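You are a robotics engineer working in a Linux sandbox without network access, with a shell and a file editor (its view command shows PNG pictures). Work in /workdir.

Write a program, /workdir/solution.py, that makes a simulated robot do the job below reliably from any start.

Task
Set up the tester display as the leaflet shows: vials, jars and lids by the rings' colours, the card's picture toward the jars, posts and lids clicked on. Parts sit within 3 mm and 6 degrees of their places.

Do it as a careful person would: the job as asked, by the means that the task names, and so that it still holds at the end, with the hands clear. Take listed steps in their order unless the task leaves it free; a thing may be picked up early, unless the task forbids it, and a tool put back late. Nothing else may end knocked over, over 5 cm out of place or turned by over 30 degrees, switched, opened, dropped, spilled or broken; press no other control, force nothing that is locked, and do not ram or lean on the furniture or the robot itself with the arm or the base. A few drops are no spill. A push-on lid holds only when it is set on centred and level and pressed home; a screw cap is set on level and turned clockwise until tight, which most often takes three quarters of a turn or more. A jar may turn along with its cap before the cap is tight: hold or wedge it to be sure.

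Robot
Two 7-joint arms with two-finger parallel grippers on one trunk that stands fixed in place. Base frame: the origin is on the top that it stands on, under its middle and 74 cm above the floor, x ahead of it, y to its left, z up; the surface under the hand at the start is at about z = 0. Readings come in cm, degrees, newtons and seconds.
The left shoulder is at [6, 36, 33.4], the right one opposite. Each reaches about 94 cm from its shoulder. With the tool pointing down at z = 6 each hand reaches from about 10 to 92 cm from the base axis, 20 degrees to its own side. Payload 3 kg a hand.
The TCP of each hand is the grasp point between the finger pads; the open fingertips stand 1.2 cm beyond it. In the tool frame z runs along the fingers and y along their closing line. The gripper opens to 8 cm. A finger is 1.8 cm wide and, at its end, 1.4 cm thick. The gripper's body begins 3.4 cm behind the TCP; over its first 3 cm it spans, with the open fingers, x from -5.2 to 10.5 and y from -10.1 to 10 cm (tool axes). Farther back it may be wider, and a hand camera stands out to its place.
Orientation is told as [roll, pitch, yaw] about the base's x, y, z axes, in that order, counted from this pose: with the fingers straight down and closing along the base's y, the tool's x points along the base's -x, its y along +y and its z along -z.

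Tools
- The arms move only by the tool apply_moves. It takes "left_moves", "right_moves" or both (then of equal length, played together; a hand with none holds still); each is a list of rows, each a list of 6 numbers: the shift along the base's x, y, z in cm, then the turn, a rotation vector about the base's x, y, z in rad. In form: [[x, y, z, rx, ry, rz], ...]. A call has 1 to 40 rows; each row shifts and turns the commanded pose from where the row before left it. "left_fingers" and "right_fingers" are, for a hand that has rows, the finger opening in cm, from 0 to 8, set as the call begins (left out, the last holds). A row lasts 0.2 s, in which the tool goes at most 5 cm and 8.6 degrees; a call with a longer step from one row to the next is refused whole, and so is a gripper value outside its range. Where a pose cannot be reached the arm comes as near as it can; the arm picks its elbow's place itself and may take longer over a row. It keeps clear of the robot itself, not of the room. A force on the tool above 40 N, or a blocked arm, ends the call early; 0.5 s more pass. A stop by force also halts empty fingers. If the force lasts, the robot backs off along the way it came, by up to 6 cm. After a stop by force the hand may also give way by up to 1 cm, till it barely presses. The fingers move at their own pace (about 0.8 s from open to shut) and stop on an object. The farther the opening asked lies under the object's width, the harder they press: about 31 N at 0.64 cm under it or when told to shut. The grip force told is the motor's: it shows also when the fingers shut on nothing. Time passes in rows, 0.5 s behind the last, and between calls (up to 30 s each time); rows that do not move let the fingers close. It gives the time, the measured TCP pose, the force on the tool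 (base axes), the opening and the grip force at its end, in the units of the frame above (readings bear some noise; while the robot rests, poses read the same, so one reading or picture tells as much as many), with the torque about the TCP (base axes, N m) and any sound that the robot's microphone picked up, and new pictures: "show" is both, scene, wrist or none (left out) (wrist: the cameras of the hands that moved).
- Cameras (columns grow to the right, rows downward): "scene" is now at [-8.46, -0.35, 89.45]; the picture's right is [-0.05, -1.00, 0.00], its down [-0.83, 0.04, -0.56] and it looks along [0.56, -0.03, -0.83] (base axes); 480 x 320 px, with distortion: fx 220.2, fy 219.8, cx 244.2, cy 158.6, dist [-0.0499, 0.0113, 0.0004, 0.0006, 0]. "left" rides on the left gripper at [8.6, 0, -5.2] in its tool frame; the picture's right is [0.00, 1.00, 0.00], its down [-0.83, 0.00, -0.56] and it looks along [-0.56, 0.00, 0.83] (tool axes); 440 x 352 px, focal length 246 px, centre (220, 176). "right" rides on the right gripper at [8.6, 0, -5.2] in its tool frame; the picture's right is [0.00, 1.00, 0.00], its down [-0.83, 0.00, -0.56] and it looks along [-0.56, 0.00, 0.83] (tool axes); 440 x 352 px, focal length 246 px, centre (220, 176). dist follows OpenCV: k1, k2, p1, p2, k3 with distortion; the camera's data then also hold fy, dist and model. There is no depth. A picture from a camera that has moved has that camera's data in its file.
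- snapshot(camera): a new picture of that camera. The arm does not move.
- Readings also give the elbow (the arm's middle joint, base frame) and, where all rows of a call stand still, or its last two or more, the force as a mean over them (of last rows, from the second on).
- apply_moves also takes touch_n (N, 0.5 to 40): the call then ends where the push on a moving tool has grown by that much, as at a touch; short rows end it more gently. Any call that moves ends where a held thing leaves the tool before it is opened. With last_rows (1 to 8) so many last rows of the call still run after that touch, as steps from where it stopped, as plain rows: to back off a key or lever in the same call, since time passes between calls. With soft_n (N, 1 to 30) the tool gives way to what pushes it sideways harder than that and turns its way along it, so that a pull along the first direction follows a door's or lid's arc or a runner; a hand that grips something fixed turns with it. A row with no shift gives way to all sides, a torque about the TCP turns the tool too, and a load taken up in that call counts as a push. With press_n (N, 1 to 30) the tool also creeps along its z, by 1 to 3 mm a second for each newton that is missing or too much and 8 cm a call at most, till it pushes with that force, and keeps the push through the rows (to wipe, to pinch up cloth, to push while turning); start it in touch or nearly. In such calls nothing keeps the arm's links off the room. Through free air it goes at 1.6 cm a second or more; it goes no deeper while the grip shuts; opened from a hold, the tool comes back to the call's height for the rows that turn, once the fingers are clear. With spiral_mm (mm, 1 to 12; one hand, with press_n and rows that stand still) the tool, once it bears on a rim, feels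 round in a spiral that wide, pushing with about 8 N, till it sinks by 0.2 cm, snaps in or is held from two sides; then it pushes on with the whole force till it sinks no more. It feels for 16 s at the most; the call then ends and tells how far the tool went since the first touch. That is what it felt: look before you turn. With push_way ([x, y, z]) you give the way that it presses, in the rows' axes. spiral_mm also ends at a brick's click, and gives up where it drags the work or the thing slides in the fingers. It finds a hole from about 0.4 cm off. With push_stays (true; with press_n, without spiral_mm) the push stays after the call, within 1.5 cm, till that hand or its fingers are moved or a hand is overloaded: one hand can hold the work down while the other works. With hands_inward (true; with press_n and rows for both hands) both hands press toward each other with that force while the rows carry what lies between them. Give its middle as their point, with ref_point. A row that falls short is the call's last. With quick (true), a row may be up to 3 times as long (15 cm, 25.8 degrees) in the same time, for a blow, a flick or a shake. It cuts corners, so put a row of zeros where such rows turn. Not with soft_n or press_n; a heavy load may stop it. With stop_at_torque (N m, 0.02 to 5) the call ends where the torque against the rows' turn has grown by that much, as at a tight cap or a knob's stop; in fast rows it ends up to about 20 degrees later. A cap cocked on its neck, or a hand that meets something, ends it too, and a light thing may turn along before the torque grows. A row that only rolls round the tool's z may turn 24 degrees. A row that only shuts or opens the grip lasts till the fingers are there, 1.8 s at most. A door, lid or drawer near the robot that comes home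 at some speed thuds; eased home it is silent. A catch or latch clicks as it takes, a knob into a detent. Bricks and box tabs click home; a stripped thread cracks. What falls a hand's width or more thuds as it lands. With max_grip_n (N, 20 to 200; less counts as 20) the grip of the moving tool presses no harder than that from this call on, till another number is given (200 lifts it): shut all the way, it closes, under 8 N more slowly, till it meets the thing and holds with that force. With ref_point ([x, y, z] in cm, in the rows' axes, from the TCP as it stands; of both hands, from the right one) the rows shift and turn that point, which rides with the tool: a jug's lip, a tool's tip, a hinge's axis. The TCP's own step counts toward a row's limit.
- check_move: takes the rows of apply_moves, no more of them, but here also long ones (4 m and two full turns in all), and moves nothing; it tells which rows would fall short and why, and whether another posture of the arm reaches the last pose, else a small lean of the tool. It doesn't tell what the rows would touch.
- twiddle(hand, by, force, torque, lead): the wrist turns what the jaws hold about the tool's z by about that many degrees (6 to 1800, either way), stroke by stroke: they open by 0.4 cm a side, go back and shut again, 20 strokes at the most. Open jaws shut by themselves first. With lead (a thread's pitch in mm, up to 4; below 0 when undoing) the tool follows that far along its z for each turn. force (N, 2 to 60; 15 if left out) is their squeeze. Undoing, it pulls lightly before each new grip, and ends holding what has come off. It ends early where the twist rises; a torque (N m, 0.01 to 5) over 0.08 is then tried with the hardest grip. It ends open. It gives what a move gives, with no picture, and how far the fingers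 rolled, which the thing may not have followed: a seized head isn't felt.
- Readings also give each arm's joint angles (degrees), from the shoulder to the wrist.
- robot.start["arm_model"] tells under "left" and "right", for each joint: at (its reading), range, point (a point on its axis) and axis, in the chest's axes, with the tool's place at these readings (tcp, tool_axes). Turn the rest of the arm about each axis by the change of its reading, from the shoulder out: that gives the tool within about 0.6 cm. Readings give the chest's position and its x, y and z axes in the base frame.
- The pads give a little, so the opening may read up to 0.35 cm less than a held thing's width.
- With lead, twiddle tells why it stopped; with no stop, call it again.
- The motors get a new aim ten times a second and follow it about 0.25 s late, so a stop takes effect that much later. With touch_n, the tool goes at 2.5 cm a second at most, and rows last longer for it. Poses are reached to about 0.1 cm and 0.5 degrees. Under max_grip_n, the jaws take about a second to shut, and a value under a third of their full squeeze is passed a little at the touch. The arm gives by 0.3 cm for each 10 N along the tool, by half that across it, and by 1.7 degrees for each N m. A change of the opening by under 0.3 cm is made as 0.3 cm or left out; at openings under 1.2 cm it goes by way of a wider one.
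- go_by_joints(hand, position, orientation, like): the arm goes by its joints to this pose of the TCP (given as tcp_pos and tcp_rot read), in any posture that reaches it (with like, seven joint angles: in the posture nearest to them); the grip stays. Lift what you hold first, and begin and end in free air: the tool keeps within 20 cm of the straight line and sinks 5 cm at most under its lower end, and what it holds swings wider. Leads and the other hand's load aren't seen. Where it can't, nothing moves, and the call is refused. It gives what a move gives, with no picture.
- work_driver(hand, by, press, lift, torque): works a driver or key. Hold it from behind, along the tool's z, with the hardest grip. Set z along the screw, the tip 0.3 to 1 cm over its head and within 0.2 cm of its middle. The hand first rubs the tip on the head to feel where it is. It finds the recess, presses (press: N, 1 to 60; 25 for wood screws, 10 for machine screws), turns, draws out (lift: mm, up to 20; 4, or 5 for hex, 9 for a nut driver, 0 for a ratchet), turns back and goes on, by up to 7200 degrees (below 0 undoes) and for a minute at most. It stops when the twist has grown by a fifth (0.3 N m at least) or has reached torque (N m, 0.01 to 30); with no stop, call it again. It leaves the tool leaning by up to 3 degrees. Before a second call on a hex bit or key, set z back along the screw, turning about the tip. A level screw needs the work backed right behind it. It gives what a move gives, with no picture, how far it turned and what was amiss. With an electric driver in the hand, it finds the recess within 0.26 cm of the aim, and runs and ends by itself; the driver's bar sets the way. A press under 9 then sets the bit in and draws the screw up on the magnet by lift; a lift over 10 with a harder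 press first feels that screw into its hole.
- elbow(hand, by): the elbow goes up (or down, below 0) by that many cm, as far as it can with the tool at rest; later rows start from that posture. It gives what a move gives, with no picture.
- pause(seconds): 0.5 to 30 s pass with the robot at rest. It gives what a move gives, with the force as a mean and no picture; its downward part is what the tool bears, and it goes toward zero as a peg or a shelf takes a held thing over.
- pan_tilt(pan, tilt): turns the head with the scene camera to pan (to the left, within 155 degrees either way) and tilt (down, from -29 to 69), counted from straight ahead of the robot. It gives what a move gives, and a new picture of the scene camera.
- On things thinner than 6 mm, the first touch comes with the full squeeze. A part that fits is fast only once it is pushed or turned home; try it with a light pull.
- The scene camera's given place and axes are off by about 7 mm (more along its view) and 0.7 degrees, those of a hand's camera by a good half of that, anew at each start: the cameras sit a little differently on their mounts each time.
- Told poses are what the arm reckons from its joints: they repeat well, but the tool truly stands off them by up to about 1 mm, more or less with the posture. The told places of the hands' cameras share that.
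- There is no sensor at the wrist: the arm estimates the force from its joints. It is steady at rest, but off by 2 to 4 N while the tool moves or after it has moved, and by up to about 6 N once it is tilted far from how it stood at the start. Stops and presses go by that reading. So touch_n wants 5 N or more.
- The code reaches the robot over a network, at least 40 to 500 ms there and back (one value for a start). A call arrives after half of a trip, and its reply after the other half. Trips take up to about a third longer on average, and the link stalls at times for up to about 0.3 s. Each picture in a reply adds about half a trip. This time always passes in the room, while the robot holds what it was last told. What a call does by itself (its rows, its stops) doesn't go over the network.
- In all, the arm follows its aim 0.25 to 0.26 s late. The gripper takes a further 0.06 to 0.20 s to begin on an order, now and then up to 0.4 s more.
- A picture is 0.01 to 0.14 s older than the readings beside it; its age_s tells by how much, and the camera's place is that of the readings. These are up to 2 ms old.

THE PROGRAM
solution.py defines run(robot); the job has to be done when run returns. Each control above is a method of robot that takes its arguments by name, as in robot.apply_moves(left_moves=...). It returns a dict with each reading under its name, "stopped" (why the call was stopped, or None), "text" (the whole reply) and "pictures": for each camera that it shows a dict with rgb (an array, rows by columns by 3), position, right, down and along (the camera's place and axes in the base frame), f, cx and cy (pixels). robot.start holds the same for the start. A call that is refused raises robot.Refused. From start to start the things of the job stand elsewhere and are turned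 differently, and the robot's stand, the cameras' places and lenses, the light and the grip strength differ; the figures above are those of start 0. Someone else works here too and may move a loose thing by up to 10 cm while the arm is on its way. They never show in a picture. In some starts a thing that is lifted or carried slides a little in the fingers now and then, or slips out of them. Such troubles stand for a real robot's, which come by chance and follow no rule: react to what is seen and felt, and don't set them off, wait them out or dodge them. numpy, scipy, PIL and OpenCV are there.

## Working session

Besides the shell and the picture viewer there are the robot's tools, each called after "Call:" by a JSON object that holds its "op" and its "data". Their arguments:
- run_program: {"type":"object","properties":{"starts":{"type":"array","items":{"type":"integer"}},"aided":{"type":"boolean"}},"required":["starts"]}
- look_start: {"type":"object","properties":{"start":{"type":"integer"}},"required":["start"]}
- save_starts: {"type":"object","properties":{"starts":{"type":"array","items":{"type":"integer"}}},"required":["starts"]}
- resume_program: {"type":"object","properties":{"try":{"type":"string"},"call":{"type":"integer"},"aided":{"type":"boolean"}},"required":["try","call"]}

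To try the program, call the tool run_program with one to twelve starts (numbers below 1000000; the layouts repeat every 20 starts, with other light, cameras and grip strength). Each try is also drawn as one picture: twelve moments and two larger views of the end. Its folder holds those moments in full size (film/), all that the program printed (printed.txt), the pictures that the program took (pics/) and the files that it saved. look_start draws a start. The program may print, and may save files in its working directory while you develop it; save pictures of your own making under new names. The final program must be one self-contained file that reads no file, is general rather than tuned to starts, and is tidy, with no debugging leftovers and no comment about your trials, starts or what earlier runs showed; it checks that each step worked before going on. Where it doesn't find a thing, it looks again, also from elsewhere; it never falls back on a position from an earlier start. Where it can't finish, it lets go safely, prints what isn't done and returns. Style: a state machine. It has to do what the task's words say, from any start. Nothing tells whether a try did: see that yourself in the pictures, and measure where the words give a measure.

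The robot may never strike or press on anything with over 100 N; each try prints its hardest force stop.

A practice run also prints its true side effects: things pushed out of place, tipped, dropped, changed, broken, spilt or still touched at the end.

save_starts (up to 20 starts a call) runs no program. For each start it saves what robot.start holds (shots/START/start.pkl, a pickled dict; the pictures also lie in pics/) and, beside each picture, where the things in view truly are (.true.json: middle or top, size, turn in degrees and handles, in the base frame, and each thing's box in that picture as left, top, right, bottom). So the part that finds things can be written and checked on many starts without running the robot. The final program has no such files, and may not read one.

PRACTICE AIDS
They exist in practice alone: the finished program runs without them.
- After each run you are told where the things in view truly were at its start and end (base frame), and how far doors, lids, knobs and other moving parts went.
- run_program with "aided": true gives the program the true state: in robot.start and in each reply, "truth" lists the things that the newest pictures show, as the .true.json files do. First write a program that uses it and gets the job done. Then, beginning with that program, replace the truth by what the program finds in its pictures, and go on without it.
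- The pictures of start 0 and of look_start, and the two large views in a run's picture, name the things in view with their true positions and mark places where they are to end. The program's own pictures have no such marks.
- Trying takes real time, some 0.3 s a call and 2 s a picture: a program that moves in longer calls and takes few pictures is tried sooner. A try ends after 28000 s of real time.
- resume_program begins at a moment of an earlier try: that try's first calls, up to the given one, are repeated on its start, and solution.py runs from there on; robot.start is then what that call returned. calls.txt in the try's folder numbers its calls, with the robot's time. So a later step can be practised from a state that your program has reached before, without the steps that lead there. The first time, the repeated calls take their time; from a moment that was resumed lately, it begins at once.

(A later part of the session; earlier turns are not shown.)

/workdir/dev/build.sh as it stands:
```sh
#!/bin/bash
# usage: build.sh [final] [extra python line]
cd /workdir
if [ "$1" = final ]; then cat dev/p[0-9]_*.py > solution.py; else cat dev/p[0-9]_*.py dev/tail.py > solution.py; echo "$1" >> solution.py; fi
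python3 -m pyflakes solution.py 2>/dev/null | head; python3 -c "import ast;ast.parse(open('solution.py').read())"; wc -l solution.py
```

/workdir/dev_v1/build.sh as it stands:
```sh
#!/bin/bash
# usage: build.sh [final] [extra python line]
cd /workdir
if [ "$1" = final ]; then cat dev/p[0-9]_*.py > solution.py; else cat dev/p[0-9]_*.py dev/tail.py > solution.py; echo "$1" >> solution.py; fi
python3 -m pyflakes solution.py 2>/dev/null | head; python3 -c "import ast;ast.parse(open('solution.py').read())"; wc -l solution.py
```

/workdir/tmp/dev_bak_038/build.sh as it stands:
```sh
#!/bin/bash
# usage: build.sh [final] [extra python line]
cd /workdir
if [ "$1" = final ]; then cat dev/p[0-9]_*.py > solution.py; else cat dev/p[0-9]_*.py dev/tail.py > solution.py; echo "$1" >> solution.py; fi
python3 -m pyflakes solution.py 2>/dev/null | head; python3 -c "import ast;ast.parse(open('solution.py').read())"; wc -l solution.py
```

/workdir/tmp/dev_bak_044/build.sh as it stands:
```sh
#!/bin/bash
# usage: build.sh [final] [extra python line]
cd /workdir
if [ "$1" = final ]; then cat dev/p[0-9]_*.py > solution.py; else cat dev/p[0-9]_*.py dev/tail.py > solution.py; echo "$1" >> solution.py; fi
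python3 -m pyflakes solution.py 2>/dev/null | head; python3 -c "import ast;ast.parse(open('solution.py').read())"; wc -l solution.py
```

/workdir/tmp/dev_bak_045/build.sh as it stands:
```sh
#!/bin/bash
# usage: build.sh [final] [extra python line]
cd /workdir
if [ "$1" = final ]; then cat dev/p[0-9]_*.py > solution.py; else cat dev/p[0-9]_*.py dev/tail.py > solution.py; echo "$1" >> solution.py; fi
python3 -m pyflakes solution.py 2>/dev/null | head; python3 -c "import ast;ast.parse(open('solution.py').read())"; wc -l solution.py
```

Call:
{"op": "run_program", "data": {"starts": [2,5,13,16,24,11,7,9]}}

```text
start 2: the program ran to its end; ended at 1154 s after 278 calls; force stops 0; side effects: none; picture: runs/045_start2/film.png
truly, at the start (base frame, cm): display plinth middle [51.3, 3.3, 1.3], turned -107.0 degrees; display riser middle [46.5, -27.5, 2.6], turned 90.0 degrees; header card middle [36.2, -27.5, 4.8], turned 90.0 degrees; pink serum vial middle [59.1, -27.3, 3.8], turned 7.0 degrees; pink cream jar middle [67.6, 32.8, 1.6], turned 168.0 degrees; teal serum vial middle [66.7, -33.4, 1.1], turned -91.0 degrees; teal cream jar middle [59.0, 32.7, 2.2], turned 90.0 degrees; orange serum vial middle [67.6, -17.1, 3.2], turned 137.0 degrees; orange cream jar middle [52.0, 25.5, 2.2], turned 90.0 degrees; purple serum vial middle [65.4, -26.3, 3.2], turned 68.0 degrees; purple cream jar middle [52.0, 32.7, 2.2], turned 90.0 degrees; card post middle [41.0, 40.5, 4.6], turned 90.0 degrees; card post middle [52.0, 40.5, 4.6], turned 90.0 degrees; pink jar lid middle [38.0, 32.7, 1.3], turned 90.0 degrees; teal jar lid middle [38.0, 25.5, 1.3], turned 90.0 degrees; orange jar lid middle [45.0, 32.7, 1.3], turned 90.0 degrees
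truly, at the end (base frame, cm): display plinth middle [51.3, 3.3, 1.3], turned -107.0 degrees; display riser middle [46.5, -27.5, 2.6], turned 90.0 degrees; header card middle [36.2, -27.5, 4.8], turned 90.0 degrees; pink serum vial middle [59.1, -27.3, 3.8], turned 7.0 degrees; pink cream jar middle [67.6, 32.8, 1.6], turned 168.0 degrees; teal serum vial middle [66.7, -33.4, 1.1], turned -91.0 degrees; teal cream jar middle [59.0, 32.7, 2.2], turned 90.0 degrees; orange serum vial middle [67.6, -17.1, 3.2], turned 137.0 degrees; orange cream jar middle [52.0, 25.5, 2.2], turned 90.0 degrees; purple serum vial middle [65.4, -26.3, 3.2], turned 68.0 degrees; purple cream jar middle [52.0, 32.7, 2.2], turned 90.0 degrees; card post middle [54.7, -0.7, 5.4], turned 75.0 degrees; card post middle [60.2, 7.9, 5.4], turned 73.0 degrees; pink jar lid middle [38.0, 32.7, 1.3], turned 90.0 degrees; teal jar lid middle [38.0, 25.5, 1.3], turned 90.0 degrees; orange jar lid middle [45.0, 32.7, 1.3], turned 90.0 degrees
carry (post): practice drop
post: set
carry (post): practice drop
approach (post): it is not where it was
Not done: post, riser, card, pink vial, teal vial, orange vial, purple vial, pink jar, teal jar, orange jar, purple jar, pink lid, teal lid, orange lid, purple lid
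calls 278 pics 65 sim 1154s real 1867s

start 5: the program ran to its end; ended at 757 s after 271 calls; force stops 0; side effects: none; picture: runs/045_start5/film.png
truly, at the start (base frame, cm): display plinth middle [49.4, 10.5, 1.3], turned 176.0 degrees; display riser middle [65.5, -15.6, 2.4], turned -100.0 degrees; header card middle [36.2, -22.5, 4.8], turned 90.0 degrees; pink serum vial middle [53.6, -21.1, 3.8], turned 64.0 degrees; pink cream jar middle [67.1, 35.5, 1.6], turned 4.0 degrees; teal serum vial middle [52.7, -30.4, 3.8], turned 130.0 degrees; teal cream jar middle [60.8, 38.6, 2.2], turned 43.0 degrees; orange serum vial middle [54.1, -14.2, 3.8], turned 113.0 degrees; orange cream jar middle [52.0, 30.5, 2.2], turned 90.0 degrees; purple serum vial middle [58.0, -25.3, 3.8], turned 90.0 degrees; purple cream jar middle [52.0, 37.7, 2.2], turned 90.0 degrees; card post middle [41.0, 45.5, 4.6], turned 90.0 degrees; card post middle [52.0, 45.5, 4.6], turned 90.0 degrees; pink jar lid middle [38.0, 37.7, 1.3], turned 90.0 degrees; teal jar lid middle [38.0, 30.5, 1.3], turned 90.0 degrees; orange jar lid middle [45.0, 37.7, 1.3], turned 90.0 degrees
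truly, at the end (base frame, cm): display plinth middle [49.3, 10.5, 1.3], turned 176.0 degrees; display riser middle [49.2, 9.1, 3.4], turned 175.0 degrees; header card middle [36.2, -22.5, 4.8], turned 90.0 degrees; pink serum vial middle [53.6, -21.1, 3.8], turned 64.0 degrees; pink cream jar middle [67.1, 35.5, 1.6], turned 4.0 degrees; teal cream jar middle [60.8, 38.6, 2.2], turned 43.0 degrees; orange serum vial middle [54.1, -14.2, 3.8], turned 113.0 degrees; orange cream jar middle [52.0, 30.5, 2.2], turned 90.0 degrees; purple serum vial middle [58.0, -25.3, 3.8], turned 90.0 degrees; purple cream jar middle [52.0, 37.7, 2.2], turned 90.0 degrees; card post middle [41.8, 3.9, 5.4], turned 176.0 degrees; card post middle [55.8, 2.9, 5.4], turned 176.0 degrees; pink jar lid middle [38.0, 37.7, 1.3], turned 90.0 degrees; teal jar lid middle [38.0, 30.5, 1.3], turned 90.0 degrees; orange jar lid middle [45.0, 37.7, 1.3], turned 90.0 degrees; purple jar lid middle [45.0, 30.5, 1.3], turned 90.0 degrees
carry (post): practice drop
post: set
carry (post): practice drop
post: set
riser: set
stopped early
calls 271 pics 57 sim 757s real 1288s

start 13: the program ran to its end; ended at 1158 s after 376 calls; force stops 0; side effects: none; picture: runs/045_start13/film.png
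truly, at the start (base frame, cm): display plinth middle [57.3, 1.4, 1.3], turned 11.0 degrees; display riser middle [47.5, -28.0, 2.6], turned 108.0 degrees; header card middle [36.2, -32.5, 4.8], turned 90.0 degrees; pink serum vial middle [67.9, -29.2, 3.2], turned 75.0 degrees; pink cream jar middle [59.0, 20.5, 2.2], turned 90.0 degrees; teal serum vial middle [56.2, -48.5, 1.1], turned 2.0 degrees; teal cream jar middle [66.8, 16.7, 1.6], turned 86.0 degrees; orange serum vial middle [56.0, -22.1, 3.8], turned -75.0 degrees; orange cream jar middle [52.0, 20.5, 2.2], turned 90.0 degrees; purple serum vial middle [61.2, -35.8, 3.8], turned 7.0 degrees; purple cream jar middle [52.0, 27.7, 2.2], turned 90.0 degrees; card post middle [41.0, 35.5, 4.6], turned 90.0 degrees; card post middle [52.0, 35.5, 4.6], turned 90.0 degrees; pink jar lid middle [38.0, 27.7, 1.3], turned 90.0 degrees; teal jar lid middle [38.0, 20.5, 1.3], turned 90.0 degrees; orange jar lid middle [45.0, 27.7, 1.3], turned 90.0 degrees
truly, at the end (base frame, cm): display plinth middle [57.4, 1.5, 1.3], turned 11.0 degrees; display riser middle [47.5, -28.0, 2.6], turned 108.0 degrees; header card middle [36.2, -32.5, 4.8], turned 90.0 degrees; pink serum vial middle [67.9, -29.2, 3.2], turned 75.0 degrees; pink cream jar middle [39.5, -4.2, 1.6], turned -165.0 degrees; teal cream jar middle [66.7, 15.5, 1.6], turned 77.0 degrees; orange serum vial middle [56.0, -22.1, 3.8], turned -75.0 degrees; orange cream jar middle [52.0, 20.5, 2.2], turned 90.0 degrees; purple cream jar middle [52.0, 27.7, 2.2], turned 90.0 degrees; card post middle [64.8, 18.9, 1.7], turned -180.0 degrees; card post middle [49.2, 7.1, 5.4], turned 10.0 degrees; pink jar lid middle [38.0, 27.7, 1.3], turned 90.0 degrees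; teal jar lid middle [38.0, 20.5, 1.3], turned 90.0 degrees; orange jar lid middle [45.0, 27.7, 1.3], turned 90.0 degrees; purple jar lid middle [45.0, 20.5, 1.3], turned 90.0 degrees; jar board middle [48.0, 28.5, 0.3], turned 90.0 degrees
carry (post): practice drop
press (post): it does not click
press (post): it does not click
press (post): it does not click
press (post): it does not click
draw_back (post): the left hand was stopped: stopped in row 11 (left hand): the held thing left the tool; the commanded pose is now the measured one
carry (post): practice drop
press (post): it does not click
post: set
carry (teal jar): the left hand was stopped: stopped in row 5 (left hand): the held thing left the tool; the commanded pose is now the measured one
find_stopover (post): no grip is free and in reach
find_stopover (post): no grip is free and in reach
find_stopover (post): no grip is free and in reach
find_stopover (post): no grip is free and in reach
stopped early
calls 376 pics 75 sim 1157s real 1850s

start 16: the program ran to its end; ended at 747 s after 250 calls; force stops 0; side effects: none; picture: runs/045_start16/film.png
truly, at the start (base frame, cm): display plinth middle [51.3, -2.7, 1.3], turned 171.0 degrees; display riser middle [66.5, -33.7, 2.3], turned 97.0 degrees; header card middle [36.2, -32.5, 4.8], turned 90.0 degrees; pink serum vial middle [56.3, -31.5, 3.8], turned 82.0 degrees; pink cream jar middle [67.5, 23.9, 1.6], turned 57.0 degrees; teal serum vial middle [48.5, -36.9, 3.8], turned 176.0 degrees; teal cream jar middle [59.0, 25.9, 2.2], turned 91.0 degrees; orange serum vial middle [55.0, -27.1, 3.8], turned 113.0 degrees; orange cream jar middle [52.1, 18.6, 2.2], turned 91.0 degrees; purple serum vial middle [58.0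, -35.3, 3.8], turned 90.0 degrees; purple cream jar middle [52.0, 25.8, 2.2], turned 91.0 degrees; card post middle [40.9, 33.4, 4.6], turned 91.0 degrees; card post middle [51.9, 33.6, 4.6], turned 91.0 degrees; pink jar lid middle [38.0, 25.6, 1.3], turned 91.0 degrees; teal jar lid middle [38.1, 18.4, 1.3], turned 91.0 degrees; orange jar lid middle [45.0, 25.7, 1.3], turned 91.0 degrees
truly, at the end (base frame, cm): display plinth middle [50.4, -3.3, 1.3], turned 171.0 degrees; display riser middle [50.2, -4.7, 3.4], turned 171.0 degrees; header card middle [36.2, -32.5, 4.8], turned 90.0 degrees; pink serum vial middle [56.3, -31.5, 3.8], turned 82.0 degrees; pink cream jar middle [67.5, 23.9, 1.6], turned 57.0 degrees; teal serum vial middle [48.5, -36.9, 3.8], turned 176.0 degrees; teal cream jar middle [59.0, 25.9, 2.2], turned 91.0 degrees; orange serum vial middle [55.0, -27.1, 3.8], turned 113.0 degrees; orange cream jar middle [52.1, 18.6, 2.2], turned 91.0 degrees; purple serum vial middle [58.0, -35.3, 3.8], turned 90.0 degrees; purple cream jar middle [52.0, 25.8, 2.2], turned 91.0 degrees; card post middle [42.4, -9.2, 5.4], turned 171.0 degrees; card post middle [56.2, -11.5, 5.4], turned -9.0 degrees; pink jar lid middle [38.0, 25.6, 1.3], turned 91.0 degrees; teal jar lid middle [38.1, 18.4, 1.3], turned 91.0 degrees; orange jar lid middle [45.0, 25.7, 1.3], turned 91.0 degrees
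carry (post): practice drop
carry (post): practice drop
post: set
insert (post): it stands on the rim of its seat
post: set
riser: set
stopped early
calls 250 pics 56 sim 746s real 1384s

start 24: the program ran to its end; ended at 423 s after 183 calls; force stops 0; side effects: none; picture: runs/045_start24/film.png
truly, at the start (base frame, cm): display plinth middle [54.3, -6.2, 1.3], turned 170.0 degrees; display riser middle [48.9, -32.8, 2.6], turned -99.0 degrees; header card middle [35.8, -38.0, 4.8], turned 92.0 degrees; pink serum vial middle [67.3, -27.6, 3.2], turned 4.0 degrees; pink cream jar middle [67.6, 11.1, 1.6], turned -6.0 degrees; teal serum vial middle [54.3, -48.0, 3.8], turned 68.0 degrees; teal cream jar middle [64.5, 21.8, 1.9], turned -22.0 degrees; orange serum vial middle [58.3, -28.5, 3.8], turned -167.0 degrees; orange cream jar middle [52.0, 15.5, 2.2], turned 90.0 degrees; purple serum vial middle [66.6, -43.5, 1.1], turned -90.0 degrees; purple cream jar middle [52.0, 22.7, 2.2], turned 90.0 degrees; card post middle [41.0, 30.5, 4.6], turned 90.0 degrees; card post middle [52.0, 30.5, 4.6], turned 90.0 degrees; pink jar lid middle [38.0, 22.7, 1.3], turned 90.0 degrees; teal jar lid middle [38.8, 14.6, 1.3], turned 178.0 degrees; orange jar lid middle [45.0, 22.7, 1.3], turned 90.0 degrees
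truly, at the end (base frame, cm): display plinth middle [54.4, -6.2, 1.3], turned 170.0 degrees; display riser middle [54.2, -7.5, 3.4], turned -10.0 degrees; header card middle [35.8, -38.0, 4.8], turned 92.0 degrees; pink serum vial middle [67.3, -27.6, 3.2], turned 4.0 degrees; pink cream jar middle [67.6, 11.1, 1.6], turned -6.0 degrees; teal serum vial middle [54.3, -48.0, 3.8], turned 68.0 degrees; teal cream jar middle [64.5, 21.8, 1.9], turned -22.0 degrees; orange serum vial middle [58.3, -28.5, 3.8], turned -167.0 degrees; orange cream jar middle [52.0, 15.5, 2.2], turned 90.0 degrees; purple serum vial middle [66.6, -43.5, 1.1], turned -90.0 degrees; purple cream jar middle [52.0, 22.7, 2.2], turned 90.0 degrees; card post middle [46.2, -11.9, 5.4], turned 170.0 degrees; card post middle [60.0, -14.4, 5.4], turned 170.0 degrees; pink jar lid middle [38.0, 22.7, 1.3], turned 90.0 degrees; teal jar lid middle [38.8, 14.6, 1.3], turned 178.0 degrees; orange jar lid middle [45.0, 22.7, 1.3], turned 90.0 degrees
carry (post): practice drop
post: set
carry (post): practice drop
post: set
riser: set
stopped early
calls 183 pics 40 sim 422s real 621s

start 11: the program ran to its end; ended at 1593 s after 366 calls; force stops 0; side effects: none; picture: runs/045_start11/film.png
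truly, at the start (base frame, cm): display plinth middle [52.1, -6.9, 1.3], turned 151.0 degrees; display riser middle [42.4, -34.0, 2.6], turned -85.0 degrees; header card middle [36.2, -37.5, 4.8], turned 90.0 degrees; pink serum vial middle [55.1, -33.4, 3.8], turned 84.0 degrees; pink cream jar middle [64.9, 20.2, 1.6], turned -37.0 degrees; teal serum vial middle [60.1, -49.4, 3.8], turned -54.0 degrees; teal cream jar middle [59.0, 22.7, 2.2], turned 90.0 degrees; orange serum vial middle [57.2, -27.2, 3.8], turned -109.0 degrees; orange cream jar middle [52.0, 15.5, 2.2], turned 90.0 degrees; purple serum vial middle [65.6, -38.5, 3.2], turned 116.0 degrees; purple cream jar middle [52.8, 24.5, 2.2], turned -142.0 degrees; card post middle [41.0, 30.5, 4.6], turned 90.0 degrees; card post middle [52.0, 30.5, 4.6], turned 90.0 degrees; pink jar lid middle [38.0, 22.7, 1.3], turned 90.0 degrees; teal jar lid middle [38.0, 15.5, 1.3], turned 90.0 degrees; orange jar lid middle [45.0, 22.7, 1.3], turned 90.0 degrees
truly, at the end (base frame, cm): display plinth middle [52.1, -6.9, 1.3], turned 151.0 degrees; display riser middle [42.4, -34.0, 2.6], turned -85.0 degrees; header card middle [36.2, -37.5, 4.8], turned 90.0 degrees; pink serum vial middle [55.1, -33.4, 3.8], turned 84.0 degrees; pink cream jar middle [64.9, 20.2, 1.6], turned -37.0 degrees; teal serum vial middle [60.1, -49.4, 3.8], turned -54.0 degrees; teal cream jar middle [59.0, 22.7, 2.2], turned 90.0 degrees; orange serum vial middle [57.2, -27.2, 3.8], turned -109.0 degrees; orange cream jar middle [52.0, 15.5, 2.2], turned 90.0 degrees; purple serum vial middle [65.6, -38.5, 3.2], turned 116.0 degrees; purple cream jar middle [52.8, 24.5, 2.2], turned -142.0 degrees; card post middle [42.5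, -7.0, 5.4], turned 147.0 degrees; card post middle [54.8, -16.5, 5.4], turned 151.0 degrees; pink jar lid middle [38.0, 22.7, 1.3], turned 90.0 degrees; teal jar lid middle [38.0, 15.5, 1.3], turned 90.0 degrees; orange jar lid middle [45.0, 22.7, 1.3], turned 90.0 degrees
carry (post): practice drop
post: set
carry (post): practice drop
approach (post): it is not where it was
size_up (post): it is not where it was
find_stopover (post): it is not where it was
find_stopover (post): no grip is free and in reach
Not done: post, riser, card, pink vial, teal vial, orange vial, purple vial, pink jar, teal jar, orange jar, purple jar, pink lid, teal lid, orange lid, purple lid
calls 366 pics 84 sim 1593s real 2496s

start 7: the program ran to its end; ended at 526 s after 205 calls; force stops 0; side effects: none; picture: runs/045_start7/film.png
truly, at the start (base frame, cm): display plinth middle [52.7, 0.0, 1.3], turned -167.0 degrees; display riser middle [42.6, -34.5, 2.6], turned -84.0 degrees; header card middle [36.2, -32.5, 4.8], turned 90.0 degrees; pink serum vial middle [53.8, -28.5, 3.8], turned 37.0 degrees; pink cream jar middle [68.5, 16.5, 1.6], turned 53.0 degrees; teal serum vial middle [67.5, -35.6, 3.2], turned 11.0 degrees; teal cream jar middle [59.0, 27.7, 2.2], turned 90.0 degrees; orange serum vial middle [58.5, -26.4, 3.8], turned -74.0 degrees; orange cream jar middle [52.0, 20.5, 2.2], turned 90.0 degrees; purple serum vial middle [54.5, -34.7, 3.8], turned -103.0 degrees; purple cream jar middle [50.0, 28.2, 2.2], turned 39.0 degrees; card post middle [41.0, 35.5, 4.6], turned 90.0 degrees; card post middle [52.0, 35.5, 4.6], turned 90.0 degrees; pink jar lid middle [38.0, 27.7, 1.3], turned 90.0 degrees; teal jar lid middle [38.0, 20.5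, 1.3], turned 90.0 degrees; orange jar lid middle [43.7, 27.8, 1.3], turned -13.0 degrees
truly, at the end (base frame, cm): display plinth middle [52.7, 0.0, 1.3], turned -167.0 degrees; display riser middle [53.1, -1.3, 3.4], turned -167.0 degrees; header card middle [36.2, -32.5, 4.8], turned 90.0 degrees; pink serum vial middle [53.8, -28.5, 3.8], turned 37.0 degrees; pink cream jar middle [68.5, 16.5, 1.6], turned 53.0 degrees; teal serum vial middle [67.5, -35.6, 3.2], turned 11.0 degrees; teal cream jar middle [59.0, 27.7, 2.2], turned 90.0 degrees; orange serum vial middle [58.5, -26.4, 3.8], turned -74.0 degrees; orange cream jar middle [52.0, 20.5, 2.2], turned 90.0 degrees; purple serum vial middle [54.5, -34.7, 3.8], turned -103.0 degrees; purple cream jar middle [50.0, 28.2, 2.2], turned 39.0 degrees; card post middle [47.5, -8.5, 5.4], turned 14.0 degrees; card post middle [61.2, -5.3, 5.4], turned -167.0 degrees; pink jar lid middle [38.0, 27.7, 1.3], turned 90.0 degrees; teal jar lid middle [38.0, 20.5, 1.3], turned 90.0 degrees; orange jar lid middle [43.7, 27.8, 1.3], turned -13.0 degrees
carry (post): practice drop
carry (post): practice drop
post: set
approach (post): it is not where it was
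post: set
riser: set
stopped early
calls 205 pics 45 sim 525s real 856s

start 9: the program ran to its end; ended at 439 s after 177 calls; force stops 0; side effects: none; picture: runs/045_start9/film.png
truly, at the start (base frame, cm): display plinth middle [51.3, 8.3, 1.3], turned 87.0 degrees; display riser middle [44.5, -22.5, 2.6], turned -71.0 degrees; header card middle [36.2, -22.5, 4.8], turned 90.0 degrees; pink serum vial middle [57.0, -19.3, 3.8], turned -134.0 degrees; pink cream jar middle [64.1, 26.1, 1.9], turned -37.0 degrees; teal serum vial middle [59.1, -39.0, 1.1], turned 3.0 degrees; teal cream jar middle [59.0, 37.7, 2.2], turned 90.0 degrees; orange serum vial middle [61.8, -14.9, 3.8], turned -94.0 degrees; orange cream jar middle [53.1, 26.9, 2.2], turned 50.0 degrees; purple serum vial middle [65.5, -26.2, 3.2], turned 147.0 degrees; purple cream jar middle [52.0, 37.7, 2.2], turned 90.0 degrees; card post middle [41.0, 45.5, 4.6], turned 90.0 degrees; card post middle [52.0, 45.5, 4.6], turned 90.0 degrees; pink jar lid middle [38.0, 37.7, 1.3], turned 90.0 degrees; teal jar lid middle [38.0, 30.5, 1.3], turned 90.0 degrees; orange jar lid middle [45.1, 35.6, 1.3], turned -13.0 degrees
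truly, at the end (base frame, cm): display plinth middle [51.4, 8.4, 1.3], turned 87.0 degrees; display riser middle [49.9, 8.5, 3.4], turned 87.0 degrees; header card middle [36.2, -22.5, 4.8], turned 90.0 degrees; pink serum vial middle [57.0, -19.3, 3.8], turned -134.0 degrees; pink cream jar middle [64.1, 26.1, 1.9], turned -37.0 degrees; teal cream jar middle [59.0, 37.7, 2.2], turned 90.0 degrees; orange serum vial middle [61.8, -14.9, 3.8], turned -94.0 degrees; orange cream jar middle [53.1, 26.9, 2.2], turned 50.0 degrees; purple serum vial middle [65.5, -26.2, 3.2], turned 147.0 degrees; purple cream jar middle [52.0, 37.7, 2.2], turned 90.0 degrees; card post middle [44.6, 15.7, 5.4], turned 87.0 degrees; card post middle [43.9, 1.8, 5.4], turned 87.0 degrees; pink jar lid middle [38.0, 37.7, 1.3], turned 90.0 degrees; teal jar lid middle [38.0, 30.5, 1.3], turned 90.0 degrees; orange jar lid middle [45.1, 35.6, 1.3], turned -12.0 degrees; purple jar lid middle [45.0, 27.8, 1.3], turned -123.0 degrees
carry (post): practice drop
post: set
carry (post): practice drop
post: set
riser: set
stopped early
calls 177 pics 39 sim 438s real 663s
```

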